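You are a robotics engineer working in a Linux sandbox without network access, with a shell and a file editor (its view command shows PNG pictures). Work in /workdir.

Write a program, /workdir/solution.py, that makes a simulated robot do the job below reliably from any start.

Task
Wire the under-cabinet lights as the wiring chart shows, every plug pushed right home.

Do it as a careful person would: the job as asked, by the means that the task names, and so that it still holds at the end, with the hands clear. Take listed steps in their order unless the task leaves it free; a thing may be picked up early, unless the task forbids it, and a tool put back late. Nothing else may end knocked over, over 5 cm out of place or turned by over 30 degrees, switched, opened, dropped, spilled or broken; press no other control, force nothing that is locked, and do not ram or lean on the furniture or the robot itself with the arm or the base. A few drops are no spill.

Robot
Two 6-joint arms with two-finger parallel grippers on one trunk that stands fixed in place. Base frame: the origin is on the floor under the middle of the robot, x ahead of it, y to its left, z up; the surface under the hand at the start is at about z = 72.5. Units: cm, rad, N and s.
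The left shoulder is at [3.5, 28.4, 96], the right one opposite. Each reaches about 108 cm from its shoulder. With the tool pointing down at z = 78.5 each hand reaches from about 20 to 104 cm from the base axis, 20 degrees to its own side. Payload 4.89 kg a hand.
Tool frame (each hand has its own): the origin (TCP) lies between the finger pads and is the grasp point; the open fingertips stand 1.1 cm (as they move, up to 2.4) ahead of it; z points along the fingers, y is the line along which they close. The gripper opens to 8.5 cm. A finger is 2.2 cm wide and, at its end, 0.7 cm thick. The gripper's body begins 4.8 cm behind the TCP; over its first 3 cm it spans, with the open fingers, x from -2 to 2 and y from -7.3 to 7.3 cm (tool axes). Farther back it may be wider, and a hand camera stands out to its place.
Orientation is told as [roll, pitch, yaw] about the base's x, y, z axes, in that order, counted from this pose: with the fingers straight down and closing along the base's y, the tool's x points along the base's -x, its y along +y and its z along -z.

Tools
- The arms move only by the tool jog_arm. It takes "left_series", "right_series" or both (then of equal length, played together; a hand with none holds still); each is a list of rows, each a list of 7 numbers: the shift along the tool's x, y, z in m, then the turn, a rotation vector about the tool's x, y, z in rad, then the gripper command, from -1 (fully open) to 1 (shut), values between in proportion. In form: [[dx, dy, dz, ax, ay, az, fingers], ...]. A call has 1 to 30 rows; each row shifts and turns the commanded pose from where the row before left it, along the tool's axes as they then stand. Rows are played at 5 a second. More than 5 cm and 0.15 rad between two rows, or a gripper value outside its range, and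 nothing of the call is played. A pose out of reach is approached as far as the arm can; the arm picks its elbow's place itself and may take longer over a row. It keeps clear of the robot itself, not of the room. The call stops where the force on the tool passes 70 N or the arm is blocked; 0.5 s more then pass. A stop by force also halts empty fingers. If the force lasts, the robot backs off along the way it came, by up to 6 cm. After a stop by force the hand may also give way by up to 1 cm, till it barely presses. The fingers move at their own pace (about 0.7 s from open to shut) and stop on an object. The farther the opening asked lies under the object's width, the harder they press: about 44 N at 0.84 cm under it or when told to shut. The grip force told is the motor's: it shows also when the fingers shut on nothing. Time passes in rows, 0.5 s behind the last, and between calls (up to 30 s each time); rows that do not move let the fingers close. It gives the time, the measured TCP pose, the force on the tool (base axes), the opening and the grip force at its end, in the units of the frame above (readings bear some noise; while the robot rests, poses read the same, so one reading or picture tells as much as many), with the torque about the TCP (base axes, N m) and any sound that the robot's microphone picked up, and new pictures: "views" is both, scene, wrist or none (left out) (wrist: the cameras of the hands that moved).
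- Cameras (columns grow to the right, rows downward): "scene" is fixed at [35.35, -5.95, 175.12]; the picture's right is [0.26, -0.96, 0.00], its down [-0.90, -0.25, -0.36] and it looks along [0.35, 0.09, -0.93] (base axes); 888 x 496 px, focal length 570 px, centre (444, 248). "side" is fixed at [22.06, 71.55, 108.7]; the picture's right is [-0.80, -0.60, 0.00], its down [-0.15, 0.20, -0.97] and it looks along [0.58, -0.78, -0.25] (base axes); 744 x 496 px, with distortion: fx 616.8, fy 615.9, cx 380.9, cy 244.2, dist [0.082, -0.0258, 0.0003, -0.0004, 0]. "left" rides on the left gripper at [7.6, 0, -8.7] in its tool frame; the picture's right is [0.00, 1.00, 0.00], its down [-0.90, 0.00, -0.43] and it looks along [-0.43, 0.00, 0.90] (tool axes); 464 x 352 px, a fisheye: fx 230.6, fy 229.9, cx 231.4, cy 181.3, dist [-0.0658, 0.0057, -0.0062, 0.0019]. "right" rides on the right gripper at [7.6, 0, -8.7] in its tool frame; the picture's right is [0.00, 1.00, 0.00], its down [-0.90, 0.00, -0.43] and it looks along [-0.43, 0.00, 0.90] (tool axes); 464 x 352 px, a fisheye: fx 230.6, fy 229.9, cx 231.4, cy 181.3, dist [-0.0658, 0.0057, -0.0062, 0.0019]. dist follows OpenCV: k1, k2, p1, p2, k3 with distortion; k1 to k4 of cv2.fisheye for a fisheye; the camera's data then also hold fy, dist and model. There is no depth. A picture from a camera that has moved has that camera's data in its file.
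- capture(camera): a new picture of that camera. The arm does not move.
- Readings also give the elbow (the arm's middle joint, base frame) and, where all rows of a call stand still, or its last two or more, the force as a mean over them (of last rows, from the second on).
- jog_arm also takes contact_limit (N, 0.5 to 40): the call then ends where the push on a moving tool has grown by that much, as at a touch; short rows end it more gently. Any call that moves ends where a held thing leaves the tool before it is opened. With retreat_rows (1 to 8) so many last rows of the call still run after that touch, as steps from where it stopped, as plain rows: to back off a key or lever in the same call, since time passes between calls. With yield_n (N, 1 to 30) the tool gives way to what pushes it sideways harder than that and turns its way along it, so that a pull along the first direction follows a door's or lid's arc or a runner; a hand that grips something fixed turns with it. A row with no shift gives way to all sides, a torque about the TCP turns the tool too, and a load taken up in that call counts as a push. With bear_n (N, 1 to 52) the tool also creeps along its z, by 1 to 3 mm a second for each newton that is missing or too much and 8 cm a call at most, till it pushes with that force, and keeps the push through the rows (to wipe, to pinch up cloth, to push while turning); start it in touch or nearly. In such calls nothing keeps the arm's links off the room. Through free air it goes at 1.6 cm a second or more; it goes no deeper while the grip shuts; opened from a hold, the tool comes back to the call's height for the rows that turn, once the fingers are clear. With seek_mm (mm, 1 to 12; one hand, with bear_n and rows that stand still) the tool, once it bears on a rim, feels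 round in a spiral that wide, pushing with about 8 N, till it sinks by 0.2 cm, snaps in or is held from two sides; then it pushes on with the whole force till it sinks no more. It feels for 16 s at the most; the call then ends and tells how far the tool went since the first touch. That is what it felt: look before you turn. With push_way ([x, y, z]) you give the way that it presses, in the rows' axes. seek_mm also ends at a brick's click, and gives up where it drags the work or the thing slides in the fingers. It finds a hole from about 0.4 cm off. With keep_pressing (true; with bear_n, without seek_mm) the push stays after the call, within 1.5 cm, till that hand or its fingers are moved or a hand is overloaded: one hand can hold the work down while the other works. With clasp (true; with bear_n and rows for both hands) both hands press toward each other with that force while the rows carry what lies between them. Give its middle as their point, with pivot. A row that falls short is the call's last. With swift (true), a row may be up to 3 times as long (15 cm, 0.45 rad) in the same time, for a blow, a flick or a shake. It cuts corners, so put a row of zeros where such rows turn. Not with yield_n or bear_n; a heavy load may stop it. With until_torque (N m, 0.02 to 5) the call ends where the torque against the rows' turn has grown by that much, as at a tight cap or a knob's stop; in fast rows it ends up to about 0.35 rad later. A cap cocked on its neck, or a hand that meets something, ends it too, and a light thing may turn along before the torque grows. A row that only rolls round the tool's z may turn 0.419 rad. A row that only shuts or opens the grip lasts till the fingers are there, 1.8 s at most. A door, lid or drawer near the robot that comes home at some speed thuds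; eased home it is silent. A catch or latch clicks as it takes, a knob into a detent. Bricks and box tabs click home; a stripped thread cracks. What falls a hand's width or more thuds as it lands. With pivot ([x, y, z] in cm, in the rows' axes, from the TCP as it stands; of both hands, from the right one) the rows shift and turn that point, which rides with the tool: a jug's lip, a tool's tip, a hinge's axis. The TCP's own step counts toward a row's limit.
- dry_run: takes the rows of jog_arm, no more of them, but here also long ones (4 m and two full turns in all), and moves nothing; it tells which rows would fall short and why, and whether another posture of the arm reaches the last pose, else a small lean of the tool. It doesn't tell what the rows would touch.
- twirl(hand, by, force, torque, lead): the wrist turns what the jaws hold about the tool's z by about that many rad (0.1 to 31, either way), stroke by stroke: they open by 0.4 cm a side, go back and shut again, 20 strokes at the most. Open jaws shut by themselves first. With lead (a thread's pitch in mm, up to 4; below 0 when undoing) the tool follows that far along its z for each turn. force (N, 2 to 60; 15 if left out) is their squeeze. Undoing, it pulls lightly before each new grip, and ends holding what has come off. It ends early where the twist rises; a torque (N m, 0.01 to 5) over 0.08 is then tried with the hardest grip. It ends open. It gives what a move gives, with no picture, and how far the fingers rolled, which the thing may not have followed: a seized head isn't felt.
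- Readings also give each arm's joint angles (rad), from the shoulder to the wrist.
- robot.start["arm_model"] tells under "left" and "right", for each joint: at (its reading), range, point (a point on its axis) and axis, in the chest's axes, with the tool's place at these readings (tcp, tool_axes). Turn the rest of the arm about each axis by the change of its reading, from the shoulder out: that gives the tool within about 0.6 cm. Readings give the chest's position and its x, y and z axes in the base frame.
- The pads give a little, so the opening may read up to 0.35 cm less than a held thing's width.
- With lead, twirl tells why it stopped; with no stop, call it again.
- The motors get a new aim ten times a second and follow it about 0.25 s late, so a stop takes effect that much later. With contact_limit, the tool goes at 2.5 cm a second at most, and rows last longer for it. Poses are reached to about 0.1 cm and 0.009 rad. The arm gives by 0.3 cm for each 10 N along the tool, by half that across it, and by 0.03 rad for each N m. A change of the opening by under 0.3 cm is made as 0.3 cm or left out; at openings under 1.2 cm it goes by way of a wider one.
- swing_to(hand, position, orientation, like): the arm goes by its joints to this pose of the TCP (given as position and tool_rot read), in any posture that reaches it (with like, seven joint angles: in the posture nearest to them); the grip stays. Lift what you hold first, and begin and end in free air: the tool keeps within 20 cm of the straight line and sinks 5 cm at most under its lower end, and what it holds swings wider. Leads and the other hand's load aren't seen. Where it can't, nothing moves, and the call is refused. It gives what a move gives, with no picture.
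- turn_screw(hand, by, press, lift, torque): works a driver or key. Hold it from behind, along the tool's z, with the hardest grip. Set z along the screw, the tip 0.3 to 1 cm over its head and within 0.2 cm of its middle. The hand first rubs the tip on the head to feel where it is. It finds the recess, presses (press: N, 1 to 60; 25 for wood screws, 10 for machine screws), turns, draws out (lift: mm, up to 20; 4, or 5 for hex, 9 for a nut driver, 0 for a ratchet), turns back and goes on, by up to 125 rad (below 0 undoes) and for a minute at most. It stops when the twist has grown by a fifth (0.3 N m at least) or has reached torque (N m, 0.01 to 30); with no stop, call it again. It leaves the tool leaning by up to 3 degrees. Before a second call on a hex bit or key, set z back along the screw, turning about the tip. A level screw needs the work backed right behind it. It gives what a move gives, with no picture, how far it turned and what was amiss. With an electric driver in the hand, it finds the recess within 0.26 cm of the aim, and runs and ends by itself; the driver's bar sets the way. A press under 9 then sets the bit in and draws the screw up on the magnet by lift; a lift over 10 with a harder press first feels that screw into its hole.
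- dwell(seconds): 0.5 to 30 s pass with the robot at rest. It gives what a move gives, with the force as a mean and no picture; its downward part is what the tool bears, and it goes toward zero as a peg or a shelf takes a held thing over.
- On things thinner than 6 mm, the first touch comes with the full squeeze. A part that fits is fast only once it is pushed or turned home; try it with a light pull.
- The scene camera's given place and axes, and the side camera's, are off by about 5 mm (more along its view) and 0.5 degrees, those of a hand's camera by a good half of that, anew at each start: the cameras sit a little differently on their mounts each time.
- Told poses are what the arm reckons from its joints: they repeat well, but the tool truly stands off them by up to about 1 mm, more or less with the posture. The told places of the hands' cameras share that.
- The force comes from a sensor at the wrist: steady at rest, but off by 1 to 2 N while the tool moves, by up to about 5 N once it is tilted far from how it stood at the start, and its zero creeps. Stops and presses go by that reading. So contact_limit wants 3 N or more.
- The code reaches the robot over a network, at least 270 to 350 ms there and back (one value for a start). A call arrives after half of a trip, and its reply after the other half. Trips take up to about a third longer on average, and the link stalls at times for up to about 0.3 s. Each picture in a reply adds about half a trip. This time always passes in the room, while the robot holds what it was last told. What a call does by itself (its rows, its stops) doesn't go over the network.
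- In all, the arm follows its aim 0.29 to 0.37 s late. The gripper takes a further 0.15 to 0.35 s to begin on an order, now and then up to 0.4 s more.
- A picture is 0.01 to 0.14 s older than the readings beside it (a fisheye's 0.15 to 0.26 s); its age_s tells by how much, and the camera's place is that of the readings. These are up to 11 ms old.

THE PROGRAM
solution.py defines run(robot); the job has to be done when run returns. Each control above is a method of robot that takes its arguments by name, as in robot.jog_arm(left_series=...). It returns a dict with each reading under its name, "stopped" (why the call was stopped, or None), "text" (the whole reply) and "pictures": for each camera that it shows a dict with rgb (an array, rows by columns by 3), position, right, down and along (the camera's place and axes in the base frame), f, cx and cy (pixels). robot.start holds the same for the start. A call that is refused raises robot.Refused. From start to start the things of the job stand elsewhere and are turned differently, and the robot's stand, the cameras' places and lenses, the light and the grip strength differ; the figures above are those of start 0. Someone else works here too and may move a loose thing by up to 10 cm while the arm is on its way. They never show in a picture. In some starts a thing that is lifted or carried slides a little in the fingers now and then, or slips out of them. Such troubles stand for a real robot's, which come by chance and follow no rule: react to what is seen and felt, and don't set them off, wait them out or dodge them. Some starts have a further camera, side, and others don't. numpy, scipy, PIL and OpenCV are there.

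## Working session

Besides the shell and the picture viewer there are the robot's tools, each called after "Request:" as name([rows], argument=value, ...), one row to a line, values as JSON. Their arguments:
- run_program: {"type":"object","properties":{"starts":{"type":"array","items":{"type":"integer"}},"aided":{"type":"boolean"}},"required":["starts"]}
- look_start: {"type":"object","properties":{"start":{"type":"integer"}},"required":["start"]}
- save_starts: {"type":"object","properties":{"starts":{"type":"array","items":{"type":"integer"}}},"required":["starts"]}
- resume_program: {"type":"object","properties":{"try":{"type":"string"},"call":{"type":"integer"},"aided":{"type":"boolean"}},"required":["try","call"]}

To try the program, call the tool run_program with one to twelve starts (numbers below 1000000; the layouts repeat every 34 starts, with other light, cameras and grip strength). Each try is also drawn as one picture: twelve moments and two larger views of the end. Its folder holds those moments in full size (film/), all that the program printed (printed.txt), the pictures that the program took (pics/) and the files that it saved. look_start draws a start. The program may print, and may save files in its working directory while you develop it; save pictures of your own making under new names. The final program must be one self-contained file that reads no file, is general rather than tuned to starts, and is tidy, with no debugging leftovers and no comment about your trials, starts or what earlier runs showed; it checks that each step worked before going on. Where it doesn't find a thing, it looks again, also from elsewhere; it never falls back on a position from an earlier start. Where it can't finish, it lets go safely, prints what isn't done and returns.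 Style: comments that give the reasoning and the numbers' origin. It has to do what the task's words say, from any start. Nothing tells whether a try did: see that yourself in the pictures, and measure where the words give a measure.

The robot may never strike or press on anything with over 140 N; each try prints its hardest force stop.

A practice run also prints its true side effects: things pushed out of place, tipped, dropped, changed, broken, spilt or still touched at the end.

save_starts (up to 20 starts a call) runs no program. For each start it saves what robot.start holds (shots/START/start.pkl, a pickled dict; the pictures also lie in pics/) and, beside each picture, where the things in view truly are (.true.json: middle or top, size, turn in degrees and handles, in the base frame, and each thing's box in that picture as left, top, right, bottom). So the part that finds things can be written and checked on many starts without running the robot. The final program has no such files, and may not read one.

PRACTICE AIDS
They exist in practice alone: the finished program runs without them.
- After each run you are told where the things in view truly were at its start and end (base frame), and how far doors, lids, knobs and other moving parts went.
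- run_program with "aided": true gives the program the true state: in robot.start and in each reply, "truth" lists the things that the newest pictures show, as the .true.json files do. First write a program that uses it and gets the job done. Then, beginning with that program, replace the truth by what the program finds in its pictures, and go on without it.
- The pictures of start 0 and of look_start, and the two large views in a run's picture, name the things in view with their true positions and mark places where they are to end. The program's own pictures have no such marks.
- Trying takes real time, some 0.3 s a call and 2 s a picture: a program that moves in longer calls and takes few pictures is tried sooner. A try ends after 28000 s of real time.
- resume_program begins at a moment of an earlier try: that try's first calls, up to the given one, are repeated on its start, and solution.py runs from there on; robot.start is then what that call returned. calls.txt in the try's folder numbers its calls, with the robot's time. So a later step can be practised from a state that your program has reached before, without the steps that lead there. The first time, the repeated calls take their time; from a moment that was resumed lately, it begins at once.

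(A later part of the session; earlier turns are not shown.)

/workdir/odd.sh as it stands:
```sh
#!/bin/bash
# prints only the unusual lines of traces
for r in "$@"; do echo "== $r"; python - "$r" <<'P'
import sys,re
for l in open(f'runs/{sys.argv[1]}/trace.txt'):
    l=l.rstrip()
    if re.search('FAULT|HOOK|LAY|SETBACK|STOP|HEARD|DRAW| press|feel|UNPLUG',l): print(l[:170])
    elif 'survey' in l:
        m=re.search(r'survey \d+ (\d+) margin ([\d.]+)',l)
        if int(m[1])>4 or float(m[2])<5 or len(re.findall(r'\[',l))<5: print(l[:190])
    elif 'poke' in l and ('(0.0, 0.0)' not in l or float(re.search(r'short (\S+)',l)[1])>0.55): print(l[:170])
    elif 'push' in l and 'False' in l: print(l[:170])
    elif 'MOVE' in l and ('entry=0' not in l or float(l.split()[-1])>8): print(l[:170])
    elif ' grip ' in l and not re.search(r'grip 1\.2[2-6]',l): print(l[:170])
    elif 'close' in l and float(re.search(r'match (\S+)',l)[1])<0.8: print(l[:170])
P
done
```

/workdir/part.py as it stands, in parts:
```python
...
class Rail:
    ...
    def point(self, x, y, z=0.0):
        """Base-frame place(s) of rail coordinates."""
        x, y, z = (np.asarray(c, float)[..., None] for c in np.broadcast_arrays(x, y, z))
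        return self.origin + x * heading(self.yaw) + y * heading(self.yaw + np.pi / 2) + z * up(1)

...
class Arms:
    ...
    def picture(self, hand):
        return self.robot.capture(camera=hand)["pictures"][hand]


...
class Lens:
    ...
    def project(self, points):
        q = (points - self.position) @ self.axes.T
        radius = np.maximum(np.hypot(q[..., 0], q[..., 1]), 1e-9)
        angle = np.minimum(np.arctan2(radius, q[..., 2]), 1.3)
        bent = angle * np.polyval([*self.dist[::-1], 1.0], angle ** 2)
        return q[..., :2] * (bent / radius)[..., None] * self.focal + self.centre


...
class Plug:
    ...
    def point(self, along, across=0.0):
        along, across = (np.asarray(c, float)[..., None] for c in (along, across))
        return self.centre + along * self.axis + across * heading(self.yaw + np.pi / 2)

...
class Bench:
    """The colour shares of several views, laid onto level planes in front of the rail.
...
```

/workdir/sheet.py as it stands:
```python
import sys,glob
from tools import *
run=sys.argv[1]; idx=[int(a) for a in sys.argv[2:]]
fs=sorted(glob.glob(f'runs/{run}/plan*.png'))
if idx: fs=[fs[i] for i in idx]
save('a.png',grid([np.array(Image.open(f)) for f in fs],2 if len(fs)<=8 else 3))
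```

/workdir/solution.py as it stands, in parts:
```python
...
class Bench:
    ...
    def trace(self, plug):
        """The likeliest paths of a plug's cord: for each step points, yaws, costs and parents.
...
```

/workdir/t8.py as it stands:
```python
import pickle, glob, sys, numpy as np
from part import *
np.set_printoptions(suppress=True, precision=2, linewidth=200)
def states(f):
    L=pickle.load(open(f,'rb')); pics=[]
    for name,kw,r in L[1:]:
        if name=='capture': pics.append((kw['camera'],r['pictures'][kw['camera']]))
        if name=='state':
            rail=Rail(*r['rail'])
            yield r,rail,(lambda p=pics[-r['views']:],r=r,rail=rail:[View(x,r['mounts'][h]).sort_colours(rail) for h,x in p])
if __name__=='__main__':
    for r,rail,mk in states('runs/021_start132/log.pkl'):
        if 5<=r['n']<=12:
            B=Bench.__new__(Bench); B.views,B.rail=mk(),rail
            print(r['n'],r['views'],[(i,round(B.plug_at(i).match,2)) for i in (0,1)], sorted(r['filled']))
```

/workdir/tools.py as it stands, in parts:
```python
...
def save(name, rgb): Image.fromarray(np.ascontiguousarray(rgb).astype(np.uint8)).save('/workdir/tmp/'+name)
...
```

Request:
run_program(starts=[6804,6838,6872,6808,6811,6814,6816,6817,6819,6820,6822,6823], aided=true)

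```text
start 6804: the program ran to its end; ended at 664 s after 286 calls; force stops 0; side effects: none; picture: runs/029_start6804/film.png
truly, at the start (base frame, cm): black lead middle [70.0, 24.6, 72.8]; black plug middle [77.7, 30.2, 73.1], turned -72.0 degrees; black plug middle [79.0, 25.0, 73.2], turned -67.0 degrees; red lead middle [74.1, 22.7, 72.9]; red plug middle [83.3, 19.7, 73.1], turned -127.0 degrees; red plug middle [79.7, 14.9, 73.1], turned -125.0 degrees; white lead middle [68.3, -9.6, 72.8]; white plug middle [79.6, -6.0, 73.1], turned -98.0 degrees; white plug middle [78.3, -15.9, 73.1], turned -99.0 degrees; white lead middle [72.9, -14.2, 72.7]; white plug middle [84.0, -10.0, 73.1], turned -94.0 degrees; white plug middle [83.2, -20.0, 73.1], turned -94.0 degrees; white lead middle [70.9, -36.6, 72.7]; white plug middle [81.1, -30.6, 73.1], turned -84.0 degrees; white plug middle [82.1, -40.5, 73.1], turned -84.0 degrees
truly, at the end (base frame, cm): black lead middle [78.4, 18.5, 74.2]; black plug middle [86.7, 24.1, 75.7], turned -90.0 degrees; black plug middle [86.7, 16.5, 75.7], turned -90.0 degrees; red lead middle [77.9, 10.2, 74.4]; red plug middle [86.7, 12.5, 75.7], turned -91.0 degrees; red plug middle [86.7, 5.3, 75.7], turned -91.0 degrees; white lead middle [76.6, -7.9, 73.9]; white plug middle [86.7, 1.1, 75.7], turned -90.0 degrees; white plug middle [86.7, -16.5, 75.7], turned -90.0 degrees; white lead middle [78.2, -15.9, 74.1]; white plug middle [86.7, -2.5, 75.7], turned -90.0 degrees; white plug middle [86.7, -26.0, 75.7], turned -90.0 degrees; white lead middle [79.3, -20.3, 74.6]; white plug middle [86.7, -6.1, 75.7], turned -90.0 degrees; white plug middle [86.7, -35.5, 75.7], turned -90.0 degrees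; wiring chart middle [115.4, -3.4, 85.8], turned -97.0 degrees
All five leads are plugged in as the chart shows.
real 925 s, cpu 83 s, surveys 11

start 6838: the program ran to its end; ended at 639 s after 288 calls; force stops 0; side effects: none; picture: runs/029_start6838/film.png
truly, at the start (base frame, cm): black lead middle [70.0, 24.6, 72.8]; black plug middle [77.7, 30.2, 73.1], turned -72.0 degrees; black plug middle [79.0, 25.0, 73.2], turned -67.0 degrees; red lead middle [74.1, 22.7, 72.9]; red plug middle [83.3, 19.7, 73.1], turned -127.0 degrees; red plug middle [79.7, 14.9, 73.1], turned -125.0 degrees; white lead middle [68.3, -9.6, 72.8]; white plug middle [79.6, -6.0, 73.1], turned -98.0 degrees; white plug middle [78.3, -15.9, 73.1], turned -99.0 degrees; white lead middle [72.9, -14.2, 72.7]; white plug middle [84.0, -10.0, 73.1], turned -94.0 degrees; white plug middle [83.2, -20.0, 73.1], turned -94.0 degrees; white lead middle [70.9, -36.6, 72.7]; white plug middle [81.1, -30.6, 73.1], turned -84.0 degrees; white plug middle [82.1, -40.5, 73.1], turned -84.0 degrees
truly, at the end (base frame, cm): black lead middle [78.4, 18.5, 74.2]; black plug middle [86.7, 24.1, 75.7], turned -90.0 degrees; black plug middle [86.7, 16.5, 75.7], turned -90.0 degrees; red lead middle [77.9, 10.1, 74.4]; red plug middle [86.7, 12.5, 75.7], turned -90.0 degrees; red plug middle [86.7, 5.3, 75.7], turned -90.0 degrees; white lead middle [76.6, -7.9, 73.9]; white plug middle [86.7, 1.1, 75.7], turned -90.0 degrees; white plug middle [86.7, -16.5, 75.7], turned -90.0 degrees; white lead middle [78.2, -15.9, 74.1]; white plug middle [86.7, -2.5, 75.7], turned -90.0 degrees; white plug middle [86.7, -26.0, 75.7], turned -90.0 degrees; white lead middle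 [79.2, -20.3, 74.6]; white plug middle [86.7, -6.1, 75.7], turned -90.0 degrees; white plug middle [86.7, -35.5, 75.7], turned -91.0 degrees; wiring chart middle [115.4, -3.4, 85.8], turned -97.0 degrees
All five leads are plugged in as the chart shows.
real 929 s, cpu 84 s, surveys 11

start 6872: the program ran to its end; ended at 645 s after 288 calls; force stops 0; side effects: none; picture: runs/029_start6872/film.png
truly, at the start (base frame, cm): black lead middle [70.0, 24.6, 72.8]; black plug middle [77.7, 30.2, 73.1], turned -72.0 degrees; black plug middle [79.0, 25.0, 73.2], turned -67.0 degrees; red lead middle [74.1, 22.7, 72.9]; red plug middle [83.3, 19.7, 73.1], turned -127.0 degrees; red plug middle [79.7, 14.9, 73.1], turned -125.0 degrees; white lead middle [68.3, -9.6, 72.8]; white plug middle [79.6, -6.0, 73.1], turned -98.0 degrees; white plug middle [78.3, -15.9, 73.1], turned -99.0 degrees; white lead middle [72.9, -14.2, 72.7]; white plug middle [84.0, -10.0, 73.1], turned -94.0 degrees; white plug middle [83.2, -20.0, 73.1], turned -94.0 degrees; white lead middle [70.9, -36.6, 72.7]; white plug middle [81.1, -30.6, 73.1], turned -84.0 degrees; white plug middle [82.1, -40.5, 73.1], turned -84.0 degrees
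truly, at the end (base frame, cm): black lead middle [78.4, 18.5, 74.2]; black plug middle [86.7, 24.1, 75.7], turned -90.0 degrees; black plug middle [86.7, 16.5, 75.7], turned -90.0 degrees; red lead middle [77.9, 10.2, 74.3]; red plug middle [86.7, 12.5, 75.7], turned -90.0 degrees; red plug middle [86.7, 5.3, 75.7], turned -90.0 degrees; white lead middle [76.6, -7.8, 73.9]; white plug middle [86.7, 1.1, 75.7], turned -90.0 degrees; white plug middle [86.7, -16.5, 75.7], turned -90.0 degrees; white lead middle [78.2, -15.9, 74.1]; white plug middle [86.7, -2.5, 75.7], turned -90.0 degrees; white plug middle [86.7, -26.0, 75.7], turned -90.0 degrees; white lead middle [79.2, -20.4, 74.6]; white plug middle [86.7, -6.1, 75.7], turned -90.0 degrees; white plug middle [86.7, -35.5, 75.7], turned -90.0 degrees; wiring chart middle [115.4, -3.4, 85.8], turned -97.0 degrees
All five leads are plugged in as the chart shows.
real 936 s, cpu 82 s, surveys 11

start 6808: the program ran to its end; ended at 666 s after 294 calls; force stops 0; side effects: none; picture: runs/029_start6808/film.png
truly, at the start (base frame, cm): black lead middle [75.0, 30.6, 72.8]; black plug middle [83.7, 34.0, 73.1], turned -88.0 degrees; black plug middle [84.0, 28.0, 73.1], turned -88.0 degrees; red lead middle [66.5, 14.8, 72.7]; red plug middle [75.2, 18.9, 73.1], turned -83.0 degrees; red plug middle [75.9, 12.9, 73.1], turned -83.0 degrees; white lead middle [64.8, -9.8, 72.9]; white plug middle [74.3, -3.5, 73.1], turned -89.0 degrees; white plug middle [76.6, -13.7, 73.1], turned -90.0 degrees; white lead middle [65.1, -10.5, 72.8]; white plug middle [77.2, -10.0, 73.1], turned -110.0 degrees; white plug middle [73.0, -19.3, 73.1], turned -112.0 degrees; white lead middle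 [63.1, -33.2, 72.7]; white plug middle [72.9, -26.5, 73.1], turned -80.0 degrees; white plug middle [74.6, -36.4, 73.1], turned -80.0 degrees
truly, at the end (base frame, cm): black lead middle [78.1, 20.2, 74.2]; black plug middle [86.7, 24.1, 75.7], turned -90.0 degrees; black plug middle [86.7, 16.5, 75.7], turned -90.0 degrees; red lead middle [77.8, 8.8, 74.2]; red plug middle [86.7, 12.5, 75.7], turned -90.0 degrees; red plug middle [86.7, 5.3, 75.7], turned -90.0 degrees; white lead middle [76.6, -7.9, 73.9]; white plug middle [86.7, 1.1, 75.7], turned -90.0 degrees; white plug middle [86.7, -16.5, 75.7], turned -90.0 degrees; white lead middle [77.5, -14.1, 74.1]; white plug middle [86.7, -2.5, 75.7], turned -90.0 degrees; white plug middle [86.7, -26.0, 75.7], turned -90.0 degrees; white lead middle [79.1, -20.9, 74.5]; white plug middle [86.7, -6.1, 75.7], turned -90.0 degrees; white plug middle [86.7, -35.5, 75.7], turned -90.0 degrees; wiring chart middle [116.7, -10.1, 85.8], turned -85.0 degrees
All five leads are plugged in as the chart shows.
real 925 s, cpu 79 s, surveys 11

start 6811: the program ran to its end; ended at 711 s after 311 calls; force stops 0; side effects: none; picture: runs/029_start6811/film.png
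truly, at the start (base frame, cm): black lead middle [62.2, 16.6, 72.8]; black plug middle [70.3, 21.3, 73.1], turned -79.0 degrees; black plug middle [71.4, 15.4, 73.2], turned -78.0 degrees; red lead middle [71.5, 15.8, 72.7]; red plug middle [81.1, 14.6, 73.1], turned -115.0 degrees; red plug middle [78.5, 9.2, 73.1], turned -115.0 degrees; white lead middle [70.4, -4.8, 72.7]; white plug middle [78.8, 3.6, 73.1], turned -69.0 degrees; white plug middle [82.2, -5.8, 73.1], turned -71.0 degrees; white lead middle [68.7, -10.1, 72.9]; white plug middle [80.6, -10.5, 73.2], turned -117.0 degrees; white plug middle [75.9, -19.5, 73.1], turned -116.0 degrees; white lead middle [66.6, -32.1, 72.7]; white plug middle [77.2, -26.7, 73.1], turned -88.0 degrees; white plug middle [77.6, -36.7, 73.1], turned -88.0 degrees
truly, at the end (base frame, cm): black lead middle [78.1, 20.6, 74.2]; black plug middle [86.7, 24.1, 75.7], turned -90.0 degrees; black plug middle [86.7, 16.5, 75.7], turned -90.0 degrees; red lead middle [77.8, 8.9, 74.2]; red plug middle [86.7, 12.5, 75.7], turned -90.0 degrees; red plug middle [86.7, 5.3, 75.7], turned -90.0 degrees; white lead middle [76.6, -7.8, 74.0]; white plug middle [86.7, 1.1, 75.7], turned -90.0 degrees; white plug middle [86.7, -16.5, 75.7], turned -90.0 degrees; white lead middle [77.5, -14.3, 73.9]; white plug middle [86.7, -2.5, 75.7], turned -90.0 degrees; white plug middle [86.7, -26.0, 75.7], turned -90.0 degrees; white lead middle [79.1, -20.8, 74.6]; white plug middle [86.7, -6.1, 75.7], turned -90.0 degrees; white plug middle [86.7, -35.5, 75.7], turned -91.0 degrees; wiring chart middle [112.9, -6.9, 85.8], turned -93.0 degrees
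Trying again: the fingers did not close on it alone.
All five leads are plugged in as the chart shows.
real 978 s, cpu 89 s, surveys 12

start 6814: the program ran to its end; ended at 660 s after 296 calls; force stops 0; side effects: none; picture: runs/029_start6814/film.png
truly, at the start (base frame, cm): black lead middle [74.5, 24.9, 72.8]; black plug middle [82.5, 29.8, 73.1], turned -78.0 degrees; black plug middle [83.8, 23.9, 73.1], turned -78.0 degrees; red lead middle [66.5, 12.2, 72.7]; red plug middle [74.1, 18.1, 73.1], turned -71.0 degrees; red plug middle [76.1, 12.4, 73.1], turned -71.0 degrees; white lead middle [72.0, -12.9, 72.7]; white plug middle [81.1, -5.2, 73.1], turned -75.0 degrees; white plug middle [83.7, -14.9, 73.1], turned -75.0 degrees; white lead middle [61.0, -9.7, 72.7]; white plug middle [70.2, -2.2, 73.1], turned -76.0 degrees; white plug middle [72.6, -11.8, 73.1], turned -76.0 degrees; white lead middle [71.6, -29.5, 72.7]; white plug middle [81.8, -23.3, 73.1], turned -84.0 degrees; white plug middle [82.9, -33.2, 73.1], turned -84.0 degrees
truly, at the end (base frame, cm): black lead middle [78.1, 20.2, 74.2]; black plug middle [86.7, 24.1, 75.7], turned -90.0 degrees; black plug middle [86.7, 16.5, 75.7], turned -90.0 degrees; red lead middle [77.8, 8.8, 74.1]; red plug middle [86.7, 12.5, 75.7], turned -90.0 degrees; red plug middle [86.7, 5.3, 75.7], turned -90.0 degrees; white lead middle [77.6, -14.5, 73.9]; white plug middle [86.7, -2.5, 75.7], turned -90.0 degrees; white plug middle [86.7, -26.0, 75.7], turned -90.0 degrees; white lead middle [76.6, -7.7, 74.1]; white plug middle [86.7, 1.1, 75.7], turned -90.0 degrees; white plug middle [86.7, -16.5, 75.7], turned -90.0 degrees; white lead middle [79.2, -21.1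, 74.3]; white plug middle [86.7, -6.1, 75.7], turned -90.0 degrees; white plug middle [86.7, -35.5, 75.7], turned -91.0 degrees; wiring chart middle [113.9, -2.0, 85.8], turned -81.0 degrees
All five leads are plugged in as the chart shows.
real 939 s, cpu 85 s, surveys 11

start 6816: the program ran to its end; ended at 674 s after 294 calls; force stops 0; side effects: none; picture: runs/029_start6816/film.png
truly, at the start (base frame, cm): black lead middle [64.6, 27.6, 72.8]; black plug middle [73.7, 25.3, 73.1], turned -123.0 degrees; black plug middle [70.4, 20.3, 73.1], turned -123.0 degrees; red lead middle [70.4, 12.0, 72.7]; red plug middle [76.5, 19.4, 73.1], turned -58.0 degrees; red plug middle [79.7, 14.4, 73.1], turned -58.0 degrees; white lead middle [67.9, 0.4, 72.8]; white plug middle [77.6, 7.2, 73.1], turned -80.0 degrees; white plug middle [79.4, -2.7, 73.1], turned -80.0 degrees; white lead middle [65.8, -7.1, 72.7]; white plug middle [74.3, 1.3, 73.1], turned -70.0 degrees; white plug middle [77.7, -8.1, 73.1], turned -70.0 degrees; white lead middle [68.7, -28.4, 72.7]; white plug middle [80.2, -25.7, 73.1], turned -102.0 degrees; white plug middle [78.2, -35.5, 73.1], turned -102.0 degrees
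truly, at the end (base frame, cm): black lead middle [78.1, 20.4, 74.2]; black plug middle [86.7, 24.1, 75.7], turned -90.0 degrees; black plug middle [86.7, 16.5, 75.7], turned -90.0 degrees; red lead middle [77.8, 8.8, 74.1]; red plug middle [86.7, 12.5, 75.7], turned -90.0 degrees; red plug middle [86.7, 5.3, 75.7], turned -90.0 degrees; white lead middle [77.1, -9.1, 73.8]; white plug middle [86.7, 1.1, 75.7], turned -90.0 degrees; white plug middle [86.7, -16.5, 75.7], turned -90.0 degrees; white lead middle [77.5, -13.6, 74.2]; white plug middle [86.7, -2.5, 75.7], turned -90.0 degrees; white plug middle [86.7, -26.0, 75.7], turned -91.0 degrees; white lead middle [79.3, -20.8, 73.9]; white plug middle [86.7, -6.1, 75.7], turned -90.0 degrees; white plug middle [86.7, -35.5, 75.7], turned -90.0 degrees; wiring chart middle [114.8, -3.6, 85.8], turned -84.0 degrees
All five leads are plugged in as the chart shows.
real 953 s, cpu 85 s, surveys 11

start 6817: the program ran to its end; ended at 1170 s after 525 calls; force stops 0; side effects: none; picture: runs/029_start6817/film.png
truly, at the start (base frame, cm): black lead middle [65.6, 33.8, 72.8]; black plug middle [73.9, 38.1, 73.1], turned -81.0 degrees; black plug middle [74.8, 32.2, 73.1], turned -81.0 degrees; red lead middle [58.9, 14.6, 72.7]; red plug middle [67.9, 18.0, 73.1], turned -87.0 degrees; red plug middle [68.2, 12.0, 73.1], turned -87.0 degrees; white lead middle [66.2, 0.8, 72.7]; white plug middle [76.9, 5.9, 73.1], turned -89.0 degrees; white plug middle [77.0, -4.1, 73.1], turned -89.0 degrees; white lead middle [55.8, 2.5, 72.7]; white plug middle [66.8, 7.0, 73.1], turned -93.0 degrees; white plug middle [66.3, -2.9, 73.2], turned -92.0 degrees; white lead middle [57.0, -11.5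, 72.7]; white plug middle [67.6, -6.1, 73.1], turned -88.0 degrees; white plug middle [67.9, -16.1, 73.1], turned -88.0 degrees
truly, at the end (base frame, cm): black lead middle [73.1, 30.2, 74.2]; black plug middle [81.7, 34.1, 75.7], turned -90.0 degrees; black plug middle [81.7, 26.5, 75.7], turned -90.0 degrees; red lead middle [72.8, 18.8, 74.2]; red plug middle [81.7, 22.5, 75.7], turned -90.0 degrees; red plug middle [81.7, 15.3, 75.7], turned -90.0 degrees; white lead middle [72.5, -4.1, 73.9]; white plug middle [81.7, 7.5, 75.7], turned -90.0 degrees; white plug middle [81.7, -16.0, 75.7], turned -91.0 degrees; white lead middle [71.5, 2.4, 74.0]; white plug middle [81.7, 11.1, 75.7], turned -90.0 degrees; white plug middle [81.6, -6.5, 75.8], turned -91.0 degrees; white lead middle [74.1, -10.8, 74.6]; white plug middle [81.7, 3.9, 75.7], turned -90.0 degrees; white plug middle [81.7, -25.5, 75.7], turned -91.0 degrees; wiring chart middle [110.3, 9.3, 85.8], turned -79.0 degrees
Trying again: a finger came down on something.
Trying again: a finger came down on something.
Trying again: the plug did not go into SPLITTER 1.
Trying again: a finger came down on something.
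Trying again: a finger came down on something.
All five leads are plugged in as the chart shows.
real 1650 s, cpu 226 s, surveys 28

start 6819: the program ran to its end; ended at 760 s after 327 calls; force stops 0; side effects: none; picture: runs/029_start6819/film.png
truly, at the start (base frame, cm): black lead middle [67.5, 28.9, 72.8]; black plug middle [76.8, 27.5, 73.1], turned -117.0 degrees; black plug middle [74.0, 22.1, 73.1], turned -117.0 degrees; red lead middle [69.2, 8.8, 72.7]; red plug middle [76.9, 14.6, 73.1], turned -72.0 degrees; red plug middle [78.8, 8.9, 73.1], turned -72.0 degrees; white lead middle [71.3, -7.1, 72.7]; white plug middle [82.6, -3.5, 73.1], turned -97.0 degrees; white plug middle [81.4, -13.4, 73.1], turned -97.0 degrees; white lead middle [71.2, -12.4, 72.8]; white plug middle [81.9, -7.1, 73.1], turned -88.0 degrees; white plug middle [82.1, -17.1, 73.1], turned -89.0 degrees; white lead middle [71.3, -29.0, 72.7]; white plug middle [82.8, -25.9, 73.1], turned -100.0 degrees; white plug middle [81.1, -35.8, 73.1], turned -100.0 degrees
truly, at the end (base frame, cm): black lead middle [78.0, 20.2, 74.2]; black plug middle [86.7, 24.1, 75.7], turned -90.0 degrees; black plug middle [86.7, 16.5, 75.7], turned -90.0 degrees; red lead middle [77.8, 8.8, 74.2]; red plug middle [86.7, 12.5, 75.7], turned -90.0 degrees; red plug middle [86.7, 5.3, 75.7], turned -90.0 degrees; white lead middle [76.8, -8.5, 73.8]; white plug middle [86.7, 1.1, 75.7], turned -90.0 degrees; white plug middle [86.7, -16.5, 75.7], turned -90.0 degrees; white lead middle [77.5, -14.3, 74.1]; white plug middle [86.7, -2.5, 75.7], turned -90.0 degrees; white plug middle [86.7, -26.0, 75.7], turned -90.0 degrees; white lead middle [79.4, -21.0, 74.2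]; white plug middle [86.7, -6.1, 75.7], turned -90.0 degrees; white plug middle [86.7, -35.5, 75.7], turned -90.0 degrees; wiring chart middle [115.6, -12.1, 85.8], turned -81.0 degrees
All five leads are plugged in as the chart shows.
real 1027 s, cpu 96 s, surveys 13

start 6820: the program ran to its end; ended at 646 s after 291 calls; force stops 0; side effects: none; picture: runs/029_start6820/film.png
truly, at the start (base frame, cm): black lead middle [73.8, 29.5, 72.8]; black plug middle [83.1, 30.7, 73.1], turned -102.0 degrees; black plug middle [81.9, 24.8, 73.1], turned -102.0 degrees; red lead middle [72.1, 17.5, 72.7]; red plug middle [81.7, 17.6, 73.1], turned -108.0 degrees; red plug middle [79.9, 11.9, 73.1], turned -108.0 degrees; white lead middle [68.4, -3.0, 72.7]; white plug middle [76.6, 5.8, 73.1], turned -67.0 degrees; white plug middle [80.2, -3.5, 73.1], turned -66.0 degrees; white lead middle [64.7, -12.7, 72.8]; white plug middle [75.7, -9.2, 73.1], turned -94.0 degrees; white plug middle [75.2, -18.2, 73.1], turned -95.0 degrees; white lead middle [69.8, -26.1, 72.7]; white plug middle [81.7, -25.6, 73.1], turned -113.0 degrees; white plug middle [77.8, -34.8, 73.1], turned -113.0 degrees
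truly, at the end (base frame, cm): black lead middle [78.1, 20.1, 74.2]; black plug middle [86.7, 24.1, 75.7], turned -90.0 degrees; black plug middle [86.7, 16.5, 75.7], turned -90.0 degrees; red lead middle [77.8, 8.8, 74.2]; red plug middle [86.7, 12.5, 75.7], turned -90.0 degrees; red plug middle [86.7, 5.3, 75.7], turned -90.0 degrees; white lead middle [76.6, -7.8, 73.9]; white plug middle [86.7, 1.0, 75.7], turned -90.0 degrees; white plug middle [86.7, -16.5, 75.7], turned -90.0 degrees; white lead middle [77.5, -14.0, 74.0]; white plug middle [86.7, -2.5, 75.7], turned -90.0 degrees; white plug middle [86.7, -26.0, 75.7], turned -90.0 degrees; white lead middle [79.1, -20.9, 74.4]; white plug middle [86.7, -6.2, 75.7], turned -89.0 degrees; white plug middle [86.7, -35.5, 75.7], turned -90.0 degrees; wiring chart middle [111.9, 4.3, 85.8], turned -87.0 degrees
All five leads are plugged in as the chart shows.
real 881 s, cpu 81 s, surveys 11

start 6822: the program ran to its end; ended at 879 s after 380 calls; force stops 0; side effects: none; picture: runs/029_start6822/film.png
truly, at the start (base frame, cm): black lead middle [61.9, 36.0, 72.8]; black plug middle [69.9, 40.9, 73.1], turned -77.0 degrees; black plug middle [71.2, 35.1, 73.1], turned -77.0 degrees; red lead middle [60.6, 24.6, 72.7]; red plug middle [69.9, 26.8, 73.1], turned -95.0 degrees; red plug middle [69.4, 20.8, 73.1], turned -95.0 degrees; white lead middle [63.1, 11.7, 72.8]; white plug middle [74.9, 13.6, 73.1], turned -106.0 degrees; white plug middle [72.2, 4.0, 73.1], turned -106.0 degrees; white lead middle [56.4, 5.0, 72.7]; white plug middle [67.3, 9.6, 73.1], turned -92.0 degrees; white plug middle [67.0, -0.3, 73.1], turned -92.0 degrees; white lead middle [64.2, -10.4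, 72.7]; white plug middle [75.8, -8.0, 73.1], turned -103.0 degrees; white plug middle [73.5, -17.7, 73.1], turned -103.0 degrees
truly, at the end (base frame, cm): black lead middle [73.1, 30.2, 74.2]; black plug middle [81.7, 34.1, 75.7], turned -90.0 degrees; black plug middle [81.7, 26.5, 75.7], turned -90.0 degrees; red lead middle [72.8, 18.3, 74.2]; red plug middle [81.7, 22.5, 75.7], turned -90.0 degrees; red plug middle [81.7, 15.3, 75.7], turned -90.0 degrees; white lead middle [71.7, 2.1, 74.0]; white plug middle [81.7, 11.1, 75.7], turned -90.0 degrees; white plug middle [81.7, -6.5, 75.7], turned -90.0 degrees; white lead middle [72.9, -4.4, 74.0]; white plug middle [81.7, 7.5, 75.7], turned -90.0 degrees; white plug middle [81.7, -16.0, 75.7], turned -91.0 degrees; white lead middle [74.3, -11.0, 74.0]; white plug middle [81.7, 3.9, 75.7], turned -90.0 degrees; white plug middle [81.7, -25.5, 75.7], turned -91.0 degrees; wiring chart middle [111.3, 8.6, 85.8], turned -93.0 degrees
Trying again: the fingers did not close on it alone.
Trying again: the fingers did not close on it alone.
All five leads are plugged in as the chart shows.
real 1248 s, cpu 112 s, surveys 15

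start 6823: the program ran to its end; ended at 812 s after 357 calls; force stops 0; side effects: none; picture: runs/029_start6823/film.png
truly, at the start (base frame, cm): black lead middle [65.1, 31.6, 72.8]; black plug middle [74.3, 30.0, 73.1], turned -119.0 degrees; black plug middle [71.4, 24.7, 73.1], turned -119.0 degrees; red lead middle [55.5, 5.8, 72.8]; red plug middle [65.0, 7.3, 73.1], turned -99.0 degrees; red plug middle [64.0, 1.3, 73.1], turned -99.0 degrees; white lead middle [64.7, 8.6, 72.7]; white plug middle [76.5, 10.5, 73.1], turned -106.0 degrees; white plug middle [73.8, 0.9, 73.1], turned -106.0 degrees; white lead middle [62.1, -8.3, 72.7]; white plug middle [73.2, -4.2, 73.1], turned -94.0 degrees; white plug middle [72.4, -14.1, 73.1], turned -94.0 degrees; white lead middle [62.3, -37.2, 72.7]; white plug middle [70.1, -28.3, 73.1], turned -66.0 degrees; white plug middle [74.1, -37.4, 73.1], turned -66.0 degrees
truly, at the end (base frame, cm): black lead middle [73.1, 20.2, 74.2]; black plug middle [81.7, 24.1, 75.7], turned -90.0 degrees; black plug middle [81.7, 16.5, 75.7], turned -90.0 degrees; red lead middle [72.9, 9.5, 74.5]; red plug middle [81.7, 5.3, 75.7], turned 90.0 degrees; red plug middle [81.7, 12.5, 75.7], turned 90.0 degrees; white lead middle [71.6, -7.5, 74.0]; white plug middle [81.7, 1.1, 75.7], turned -90.0 degrees; white plug middle [81.7, -16.5, 75.7], turned -90.0 degrees; white lead middle [72.5, -14.2, 73.9]; white plug middle [81.7, -2.5, 75.7], turned -90.0 degrees; white plug middle [81.7, -26.0, 75.7], turned -90.0 degrees; white lead middle [74.1, -20.8, 74.4]; white plug middle [81.7, -6.1, 75.7], turned -90.0 degrees; white plug middle [81.7, -35.5, 75.7], turned -91.0 degrees; wiring chart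 middle [112.4, -9.2, 85.8], turned -85.0 degrees
Trying again: a red plug lies out of reach.
All five leads are plugged in as the chart shows.
real 1120 s, cpu 119 s, surveys 16
```

```bash
cd /workdir; cp tmp/final_v1.py solution.py; cat > tiltstat.py <<'E'
import sys,re,glob,numpy as np
rows=[]
for f in sorted(glob.glob(f'runs/{sys.argv[1]}_*/trace.txt')):
    for l in open(f):
        m=re.search(r'c(\d+) tilt (\S+) z (\S+) match (\S+) survey (\S+) (\w+) err\((\S+) (\S+) (\S+) a\S+ tilt (\d+)',l)
        if m:
            r,z,ma,t=float(m[2]),float(m[9]),float(m[4]),int(m[10]); rows.append((m[6],r,t,z,ma))
            if abs(r)>4.5 or abs(t-90)>3 or ma<0.85: print(f.split('/')[1],l.strip()[:120])
for c in ('black','red','white'):
    A=np.array([r[1:] for r in rows if r[0]==c and abs(r[2]-90)<=1])
    print(c,len(A),'rise %.1f sd %.1f  z err %.2f sd %.2f'%(A[:,0].mean(),A[:,0].std(),A[:,2].mean(),A[:,2].std()))
E
python tiltstat.py 029; ./odd.sh 029_start6817 029_start6823 | cut -c1-165
```

```text
029_start6804 553 c246 tilt -8 z 73.29 match 0.96 survey -7 black err(0.32 0.01 -0.01 a-0 tilt 80)
029_start6817 471 c223 tilt 5 z 73.33 match 0.89 survey 3 white err(0.05 0.10 0.23 a2 tilt 90)
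029_start6817 533 c254 tilt 9 z 73.59 match 0.86 survey 5 white err(-0.19 -0.06 0.49 a1 tilt 90)
029_start6817 670 c321 tilt 4 z 73.50 match 0.79 survey 2 white err(-0.02 0.13 0.40 a2 tilt 90)
029_start6817 886 c422 tilt -4 z 73.56 match 0.84 survey -4 white err(0.12 0.17 0.26 a0 tilt 80)
029_start6819 288 c136 tilt 5 z 73.22 match 0.96 survey 3 white err(0.23 0.04 0.12 a0 tilt 90)
029_start6819 540 c247 tilt 5 z 73.25 match 0.80 survey 4 white err(-0.04 -0.10 0.15 a-0 tilt 90)
029_start6819 701 c314 tilt 1 z 73.17 match 0.83 survey -0 white err(0.18 -0.07 0.07 a-2 tilt 90)
029_start6820 591 c276 tilt 4 z 73.46 match 0.84 survey 3 white err(0.08 -0.18 0.36 a-1 tilt 90)
029_start6822 608 c276 tilt 4 z 73.38 match 0.80 survey 1 white err(0.01 -0.08 0.18 a-2 tilt 88)
029_start6823 642 c297 tilt -10 z 73.03 match 0.79 survey -0 red err(-0.29 0.13 -0.07 a3 tilt 90)
029_start6838 534 c248 tilt -7 z 73.29 match 0.96 survey -6 black err(0.19 0.02 -0.01 a0 tilt 80)
029_start6872 97 c53 tilt 5 z 73.36 match 0.97 survey 1 white err(0.00 -0.13 0.26 a1 tilt 90)
029_start6872 535 c247 tilt -9 z 73.40 match 0.95 survey -8 black err(0.04 0.00 -0.00 a0 tilt 79)
black 21 rise -0.7 sd 0.9  z err -0.04 sd 0.07
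red 24 rise 1.1 sd 2.6  z err 0.09 sd 0.07
white 75 rise 3.0 sd 1.2  z err 0.22 sd 0.09
== 029_start6817
== 029_start6823Traceback (most recent call last):
  File "<stdin>", line 7, in <module>
TypeError: 'NoneType' object is not subscriptable
Traceback (most recent call last):
  File "<stdin>", line 7, in <module>
TypeError: 'NoneType' object is not subscriptable
```

```bash
cd /workdir && sed -i "s/elif 'survey' in l:/elif ' margin ' in l:/" odd.sh && ./odd.sh 029_start6817 029_start6823 | cut -c1-150; sed -n '/c254 tilt/,+6p' runs/029_start6817/trace.txt | cut -c1-140;  sed -n '/c297 tilt/,+6p' runs/029_start6823/trace.txt | cut -c1-140
```

```text
== 029_start6817
   83 c48 survey 1 4 margin 3.9 b5[.89 .78@1-0.1] r11[.94 .91] w40[.96 .63] w4[.94 .95] w5[.93 .86]
   96 c55 survey 2 8 margin 16.3 b5[.78@1+0.0 .91] r10[.91 .94] w10[.96 .95] w5[.94 .95] w7[.93 .80]
  222 c110 survey 4 4 margin 2.4 b6[.67@0-0.1 .78@1-0.1] r11[.92 .92] w3[.90 .93@9-0.1] w43[.96 .95] w6[.92 .82]
  235 c117 survey 5 8 margin 1.1 b6[.77@1-0.0 .70@0-0.0] r10[.93 .92] w3[.89 .92@9-0.1] w43[.95 .95] w7[.93 .81]
  300 c145 survey 6 4 margin 2.4 b6[.67@0-0.1 .77@1-0.1] r9[.96 .92@3+0.1] w3[.88 .92@9+0.1] w43[.95 .95] w6[.92 .84]
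  314 c152 survey 7 8 margin 1.1 b6[.77@1+0.0 .71@0-0.1] r9[.92@3+0.1 .95] w3[.87 .94@9+0.0] w44[.95 .94] w7[.92 .82]
  344 c165 grip 1.21 [70.3  21.64 75.01  0.    0.    0.92] [ 0.2  1.  -0.2] 39.0 err(-0.04 0.00 0.05 a-0 tilt 90)
  395 c187 survey 9 8 margin 2.4 b6[.70@0-0.0 .78@1-0.1] r9[.92@2+0.1 .93@3+0.0] w3[.89 .95@9-0.1] w43[.95 .95] w7[.92 .80]
  420 c198 SETBACK a finger came down on something
  442 c211 survey 10 4 margin 3.4 b6[.67@0-0.1 .80@1+0.0] r7[.91@2+0.1 .91@3+0.0] w3[.86 .93@9-0.1] w43[.94 .96] w7[.91 .81]
  457 c218 survey 11 8 margin 1.6 b6[.69@0+0.0 .80@1+0.1] r8[.91@2+0.1 .92@3+0.0] w3[.93@9-0.1 .87] w43[.94 .95] w6[.92 .84]
  457 c219 MOVE white [67.8 -6.1 73.4] 0.94 -> 6 left Grasp(entry=0, aside=0.0, exit=0, cost=(0.0)) sure 36 cost 9.2
  481 c229 SETBACK a finger came down on something
  503 c242 survey 12 4 margin 3.4 b6[.68@0-0.1 .82@1+0.0] r8[.94@3+0.0 .92@2+0.1] w3[.92@9-0.0 .89] w43[.95 .95] w6[.92 .84]
  517 c249 survey 13 8 margin 19.0 b6[.70@0-0.0 .81@1+0.0] r9[.88@2+0.2 .93@3+0.0] w3[.89 .93@9-0.1] w24[.64 .95] w6[.91 .84]
  517 c250 MOVE white [66.7  7.1 73.6] -0.01 -> 4 left Grasp(entry=0, aside=0.0, exit=0, cost=(0.0)) sure 33 cost 9.6
  564 c268 poke (0.0, 0.0) short 0.90 off [-0.01 -0.08 -0.    0.   -0.  ] [-1.   0.4 -0.1] False err(0.79 -0.05 0.27 a-0 tilt 80)
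  571 c272 poke (0.0, 0.3) short 0.82 off [-0.05  0.29 -0.    0.    0.  ] [-1.7  0.   1.4] False err(0.69 0.05 -0.03 a-0 tilt 81)
  578 c276 poke (0.0, -0.3) short 0.90 off [-0.03 -0.34 -0.    0.01  0.  ] [-0.1  0.2 -0.9] False err(0.79 0.05 0.57 a-0 tilt 80)
  585 c280 poke (0.22, 0.0) short 0.91 off [0.17 0.03 0.   0.   0.  ] [-0.5  0.4 -0.6] False err(0.79 -0.25 0.17 a-0 tilt 80)
  592 c284 poke (-0.22, 0.0) short 0.92 off [-0.27  0.07  0.    0.    0.  ] [-1.2  0.2 -0.5] False err(0.79 0.25 0.17 a-0 tilt 81)
  599 c288 poke (0.0, -0.55) short 0.90 off [ 0.01 -0.59 -0.    0.01  0.  ] [-1.4 -0.1 -0.6] False err(0.79 -0.05 0.87 a-0 tilt 80)
  602 c290 LAY [65.9  5.3 73.2]
  627 c297 SETBACK the plug did not go into SPLITTER 1
  656 c316 survey 15 8 margin 11.5 b6[.71@0-0.0 .79@1-0.1] r9[.90@2+0.1 .93@3+0.0] w3[.92@9-0.1 .87] w43[.94 .95] w6[.84 .88]
  656 c317 MOVE white [66.7 -2.9 73.5] -0.36 -> 7 right Grasp(entry=0, aside=0.0, exit=0, cost=(0.0)) sure 33 cost 9.5
  674 c324 close [66.73 -2.9  73.15] -0.39 moved [ 0.07  0.01 -0.34] match 0.78 err(-0.01 0.10 0.05 a1 tilt 90)
  680 c327 SETBACK a finger came down on something
  701 c340 survey 16 4 margin 3.7 b6[.80@1-0.1 .65@0-0.1] r8[.93@2+0.1 .93@3+0.0] w3[.90@9-0.1 .86] w44[.95 .95] w7[.83 .90]
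  716 c347 survey 17 8 margin 11.5 b6[.70@0-0.1 .80@1+0.0] r8[.93@2+0.1 .93@3+0.0] w3[.86 .93@9-0.1] w44[.94 .95] w7[.82 .90]
  716 c348 MOVE white [76.8  6.  73.5] -0.12 -> 5 left Grasp(entry=0, aside=0.0, exit=0, cost=(0.0)) sure 11 cost 12.7
  791 c381 survey 19 8 margin 11.1 b6[.68@0-0.0 .79@1-0.1] r9[.93@3-0.0 .92@2+0.2] w3[.87 .93@9-0.1] w44[.92@5-0.1 .94] w8[.79 .90]
  791 c382 MOVE white [76.9 -4.1 73.5] 0.02 -> 8 right Grasp(entry=0, aside=0.0, exit=0, cost=(0.0)) sure 11 cost 11.1
  871 c417 survey 21 8 margin 0.4 b6[.71@0-0.1 .81@1-0.0] r9[.93@2+0.1 .94@3+0.0] w48[.93@9-0.1 .57] w7[.92@8-0.0 .94@5-0.0] w6[.92 .83]
  894 c427 SETBACK a finger came down on something
  913 c440 MOVE white [70.6 -0.7 73.5] -0.21 -> 4 left Grasp(entry=1, aside=0.35, exit=1, cost=(2.65)) sure 32 cost 10.8
  993 c475 survey 24 8 margin 0.1 b6[.70@0-0.0 .80@1+0.0] r8[.92@2+0.1 .92@3+0.0] w48[.90@9-0.0 .57] w5[.92@8-0.0 .92@5-0.1] w4[.92@4-0.1 .86]
  993 c476 MOVE white [70.7 -4.7 73.6] -0.59 -> 7 right Grasp(entry=1, aside=0.35, exit=1, cost=(1.3336282973876685)) sure 31 cost 7.4
 1021 c488 grip 1.21 [70.54 -4.54 74.97 -0.    0.   -0.61] [-0.2 -0.6  0.3] 39.3 err(0.04 0.05 -0.05 a1 tilt 85)
 1057 c505 MOVE white [67.5 -6.9 73.5] 1.17 -> 6 left Grasp(entry=-3, aside=0.0, exit=-3.5, cost=(2.4)) sure 36 cost 15.3
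 1057 c505 DRAW [ 65.9 -10.6  73.3] 1.1 Grasp(entry=0, aside=0.0, exit=0, cost=(0.0)) by 4.1
 1079 c512 grip 0.27 [ 65.78 -10.93  75.01   0.    -0.     1.11] [-0.3 -0.3  0.5] 38.6 err(-4.25 -0.13 0.22 a-4 tilt 90)
== 029_start6823
  549 c253 survey 9 8 margin 4.0 b6[.80@1+0.1 .70@0+0.0] r51[.81 .66] w5[.95@8+0.0 .95@5+0.1] w4[.96@6+0.1 .95@9-0.0] w5[.94@4+0.0 .95@7+0.0]
  549 c254 MOVE red [68.  -4.3 73.1] -0.48 -> 2 left Grasp(entry=2, aside=0.0, exit=2, cost=(12.6)) sure 4 cost 25.6
  549 c254 SETBACK a red plug lies out of reach
  585 c273 survey 11 8 margin 25.5 b6[.79@1+0.1 .68@0+0.0] r28[.69 .80] w5[.95@5+0.2 .94@8-0.0] w5[.95@6+0.0 .93@9-0.1] w5[.94@4+0.0 .96@7+0.0]
  585 c274 MOVE red [68.1 -4.3 73. ] -0.48 -> 2 left Grasp(entry=2, aside=0.0, exit=2, cost=(12.6)) sure 27 cost 20.1
  585 c274 DRAW [61.3 -1.2 72.6] -0.28 Grasp(entry=0, aside=0.0, exit=0, cost=(0.0)) by 4.1
  609 c281 grip 0.29 [61.09 -1.09 74.9  -0.    0.   -0.27] [-0.6 -0.8  0.6] 32.7 err(-7.25 1.11 -0.49 a11 tilt 90)
  630 c293 MOVE red [65.  -1.8 73.1] -0.27 -> 2 left Grasp(entry=0, aside=0.35, exit=-1.5, cost=(5.3654868898439165)) sure 25 cost 11.2
  680 c312 poke (0.0, 0.0) short 0.97 off [-0.11 -0.02 -0.    0.    0.01] [-2.   0.1 -1.6] False err(0.41 0.08 0.26 a1 tilt 96)
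  687 c316 poke (0.0, 0.3) short 0.51 off [-0.06  0.19 -0.    0.01  0.  ] [-2.4 -3.  -3.2] True err(0.01 0.08 0.06 a-0 tilt 91)
  703 c326 MOVE red [68.5 -3.7 73.1] 0.12 -> 3 left Grasp(entry=3, aside=0.0, exit=3, cost=(9.784502152678119)) sure 15 cost 11.3
  703 c326 DRAW [64.6 -3.4 73.2] -0.83 Grasp(entry=0, aside=0.0, exit=-1.5, cost=(0.0)) by 4.7
  726 c333 grip 0.26 [64.39 -3.1  74.93  0.   -0.   -0.83] [ 0.  -1.2  0.6] 33.1 err(-4.10 -0.49 0.01 a-8 tilt 89)
  533 c254 tilt 9 z 73.59 match 0.86 survey 5 white err(-0.19 -0.06 0.49 a1 tilt 90)
  536 c257 close [66.7   6.99 73.38] -0.03 moved [ 0.05 -0.08 -0.24] match 0.84 err(-0.10 -0.01 0.28 a1 tilt 90)
  543 c260 touch 75.10
  546 c262 grip 1.24 [66.31  6.95 75.19  0.   -0.   -0.03] [-0.2 -0.6  1.5] 38.8 err(-0.20 -0.01 0.16 a0 tilt 90)
  564 c268 poke (0.0, 0.0) short 0.90 off [-0.01 -0.08 -0.    0.   -0.  ] [-1.   0.4 -0.1] False err(0.79 -0.05 0.27 a-0 tilt 80)
  571 c272 poke (0.0, 0.3) short 0.82 off [-0.05  0.29 -0.    0.    0.  ] [-1.7  0.   1.4] False err(0.69 0.05 -0.03 a-0 tilt 81)
  578 c276 poke (0.0, -0.3) short 0.90 off [-0.03 -0.34 -0.    0.01  0.  ] [-0.1  0.2 -0.9] False err(0.79 0.05 0.57 a-0 tilt 80)
  642 c297 tilt -10 z 73.03 match 0.79 survey -0 red err(-0.29 0.13 -0.07 a3 tilt 90)
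  646 c300 close [65.08 -1.8  73.37] -0.31 moved [0.06 0.02 0.24] match 0.88 err(-0.27 0.13 0.27 a2 tilt 90)
  653 c303 touch 74.90
  657 c305 grip 1.25 [64.74 -1.69 74.97 -0.    0.   -0.3 ] [-0.5  0.1 -0.2] 32.3 err(-0.53 -0.03 0.29 a1 tilt 90)
  680 c312 poke (0.0, 0.0) short 0.97 off [-0.11 -0.02 -0.    0.    0.01] [-2.   0.1 -1.6] False err(0.41 0.08 0.26 a1 tilt 96)
  687 c316 poke (0.0, 0.3) short 0.51 off [-0.06  0.19 -0.    0.01  0.  ] [-2.4 -3.  -3.2] True err(0.01 0.08 0.06 a-0 tilt 91)
  703 c325 survey 13 4 margin 15.4 b6[.78@1+0.0 .68@0-0.1] r7[.92 .96@2+0.0] w5[.95@5+0.1 .95@8-0.0] w4[.95@6+0.1 .92@9-0.0] w8[.96@7-0.0 .9
```

```bash
cd /workdir && grep -E "calib" runs/029_start6817/trace.txt | cut -c1-250; grep -E "MOVE|touch" runs/029_start6817/trace.txt | awk '/MOVE/{m=$4" "$5" "$6" "$7" "$8" "$9" "$10" "$11" "$12} /touch/{print $2, m, $4}' | cut -c1-90; for f in runs/029_*/trace.txt; do echo $(grep touch $f | awk '{printf "%s ", $4}'); done; python sheet.py 029_start6817 9 11 13 21
```

```text
   16 c15 calib [(array([82.9 , 15.25, 72.52]), (-0.0005), 16, (0.19)), (array([82.89, 15.44, 72.59]), (0.0015), 13, (0.24))]
c32 black [74.9 32.3 73.2] 0.18 -> 1 left Grasp(entry=0, 74.94
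c66 black [74.4 38.2 73.2] 0.7 -> 0 left Grasp(entry=0, 74.95
c93 white [ 68. -16. 73.4] 0.02 -> 9 right 74.90
c128 red [68. 12. 73.5] 0.05 -> 3 left Grasp(entry=0, 74.94
c163 red [70.4 21.8 73.3] 0.93 -> 2 left Grasp(entry=0, 74.94
c198 white [67.8 -6. 73.4] 0.94 -> 6 left Grasp(entry=0, 75.25
c229 white [67.8 -6.1 73.4] 0.94 -> 6 left Grasp(entry=0, 75.29
c260 white [66.7 7.1 73.6] -0.01 -> 4 left Grasp(entry=0, 75.10
c327 white [66.7 -2.9 73.5] -0.36 -> 7 right Grasp(entry=0, 75.25
c358 white [76.8 6. 73.5] -0.12 -> 5 left Grasp(entry=0, 74.97
c392 white [76.9 -4.1 73.5] 0.02 -> 8 right Grasp(entry=0, 74.90
c427 white [70.1 -4.1 73.7] 0.26 -> 7 right Grasp(entry=0, 76.09
c450 white [70.6 -0.7 73.5] -0.21 -> 4 left Grasp(entry=1, 74.94
c486 white [70.7 -4.7 73.6] -0.59 -> 7 right Grasp(entry=1, 74.90
c510 white [67.5 -6.9 73.5] 1.17 -> 6 left Grasp(entry=-3, 74.90
c534 white [ 65.9 -10.5 73.4] 1.12 -> 6 left 74.97
74.90 74.85 74.90 74.90 74.91 74.89 74.88 74.86 74.89 74.87
74.90 74.85 74.90 74.88 74.90 74.90 74.86 74.88 74.89 74.88
74.89 74.95 74.91 74.88 74.91 74.88 74.89 74.96 74.93 74.94 74.94
74.87 74.88 74.89 74.91 74.89 74.91 74.88 74.88 74.90 74.89
74.86 74.87 74.88 74.90 74.89 74.89 74.88 74.87 74.90 74.89
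74.94 74.95 74.90 74.94 74.94 75.25 75.29 75.10 75.25 74.97 74.90 76.09 74.94 74.90 74.90 74.97
74.85 74.88 74.86 74.89 74.85 74.80 74.81 74.80 74.82 74.82 74.80 74.82
74.89 74.97 74.88 74.89 74.90 74.89 74.97 74.98 74.95 74.96
74.87 74.82 74.85 74.83 74.83 74.88 74.83 74.84 74.87 74.87 74.84 74.84 74.83 74.87
74.81 74.81 74.82 74.80 74.91 74.91 74.81 74.93 74.83 74.90 74.81 74.92
74.84 74.87 74.85 74.86 74.85 74.85 74.86 74.87 74.90 74.88
74.83 74.87 74.85 74.84 74.84 74.85 74.89 74.88 74.88 74.89
```

View /workdir/tmp/a.png

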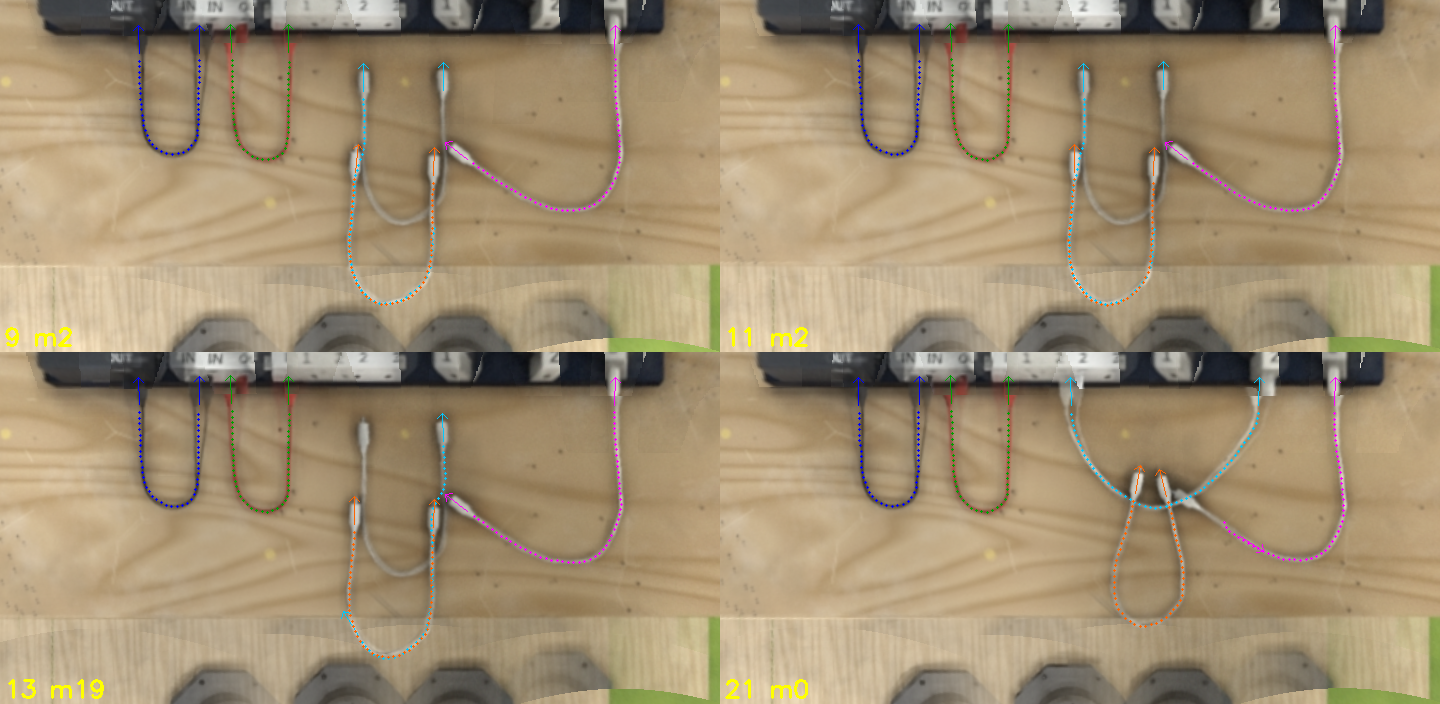

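```bash
cd /workdir && cat src/[a-m]_*.py | grep -vE '^\s*(LOG|SHOW|PEEK)\(' > part.py && cat > t12.py <<'E'
from t8 import *
from PIL import Image
for r,rail,mk in states('runs/029_start6817/log.pkl'):
    if r['n']==9: break
V=mk(); c=rail.point(-14,-8,0.2)
V2=sorted(V,key=lambda v:np.linalg.norm(v.position-c))[:2]
rows=[]
for v in V2:
    u=v.project(c).round().astype(int); sl=np.s_[max(u[1]-90,0):max(u[1]-90,0)+180,u[0]-90:u[0]+90]
    rows.append(np.hstack([cv2.resize(x,(450,450),interpolation=cv2.INTER_CUBIC) for x in (v.picture['rgb'][sl],np.dstack([(v.shares[sl][...,2]*255).astype(np.uint8)]*3))]))
B=Bench(V,rail)
pl=[np.dstack([(B.shares['white'][::-1,::-1,k][0:180,160:340]*255).astype(np.uint8)]*3) for k in (1,2)]
rows=[np.hstack([a,cv2.resize(p,(450,450))]) for a,p in zip(rows,pl)]
Image.fromarray(np.vstack(rows)).save('tmp/a.png')
E
python t12.py
```

```text
(no output)
```

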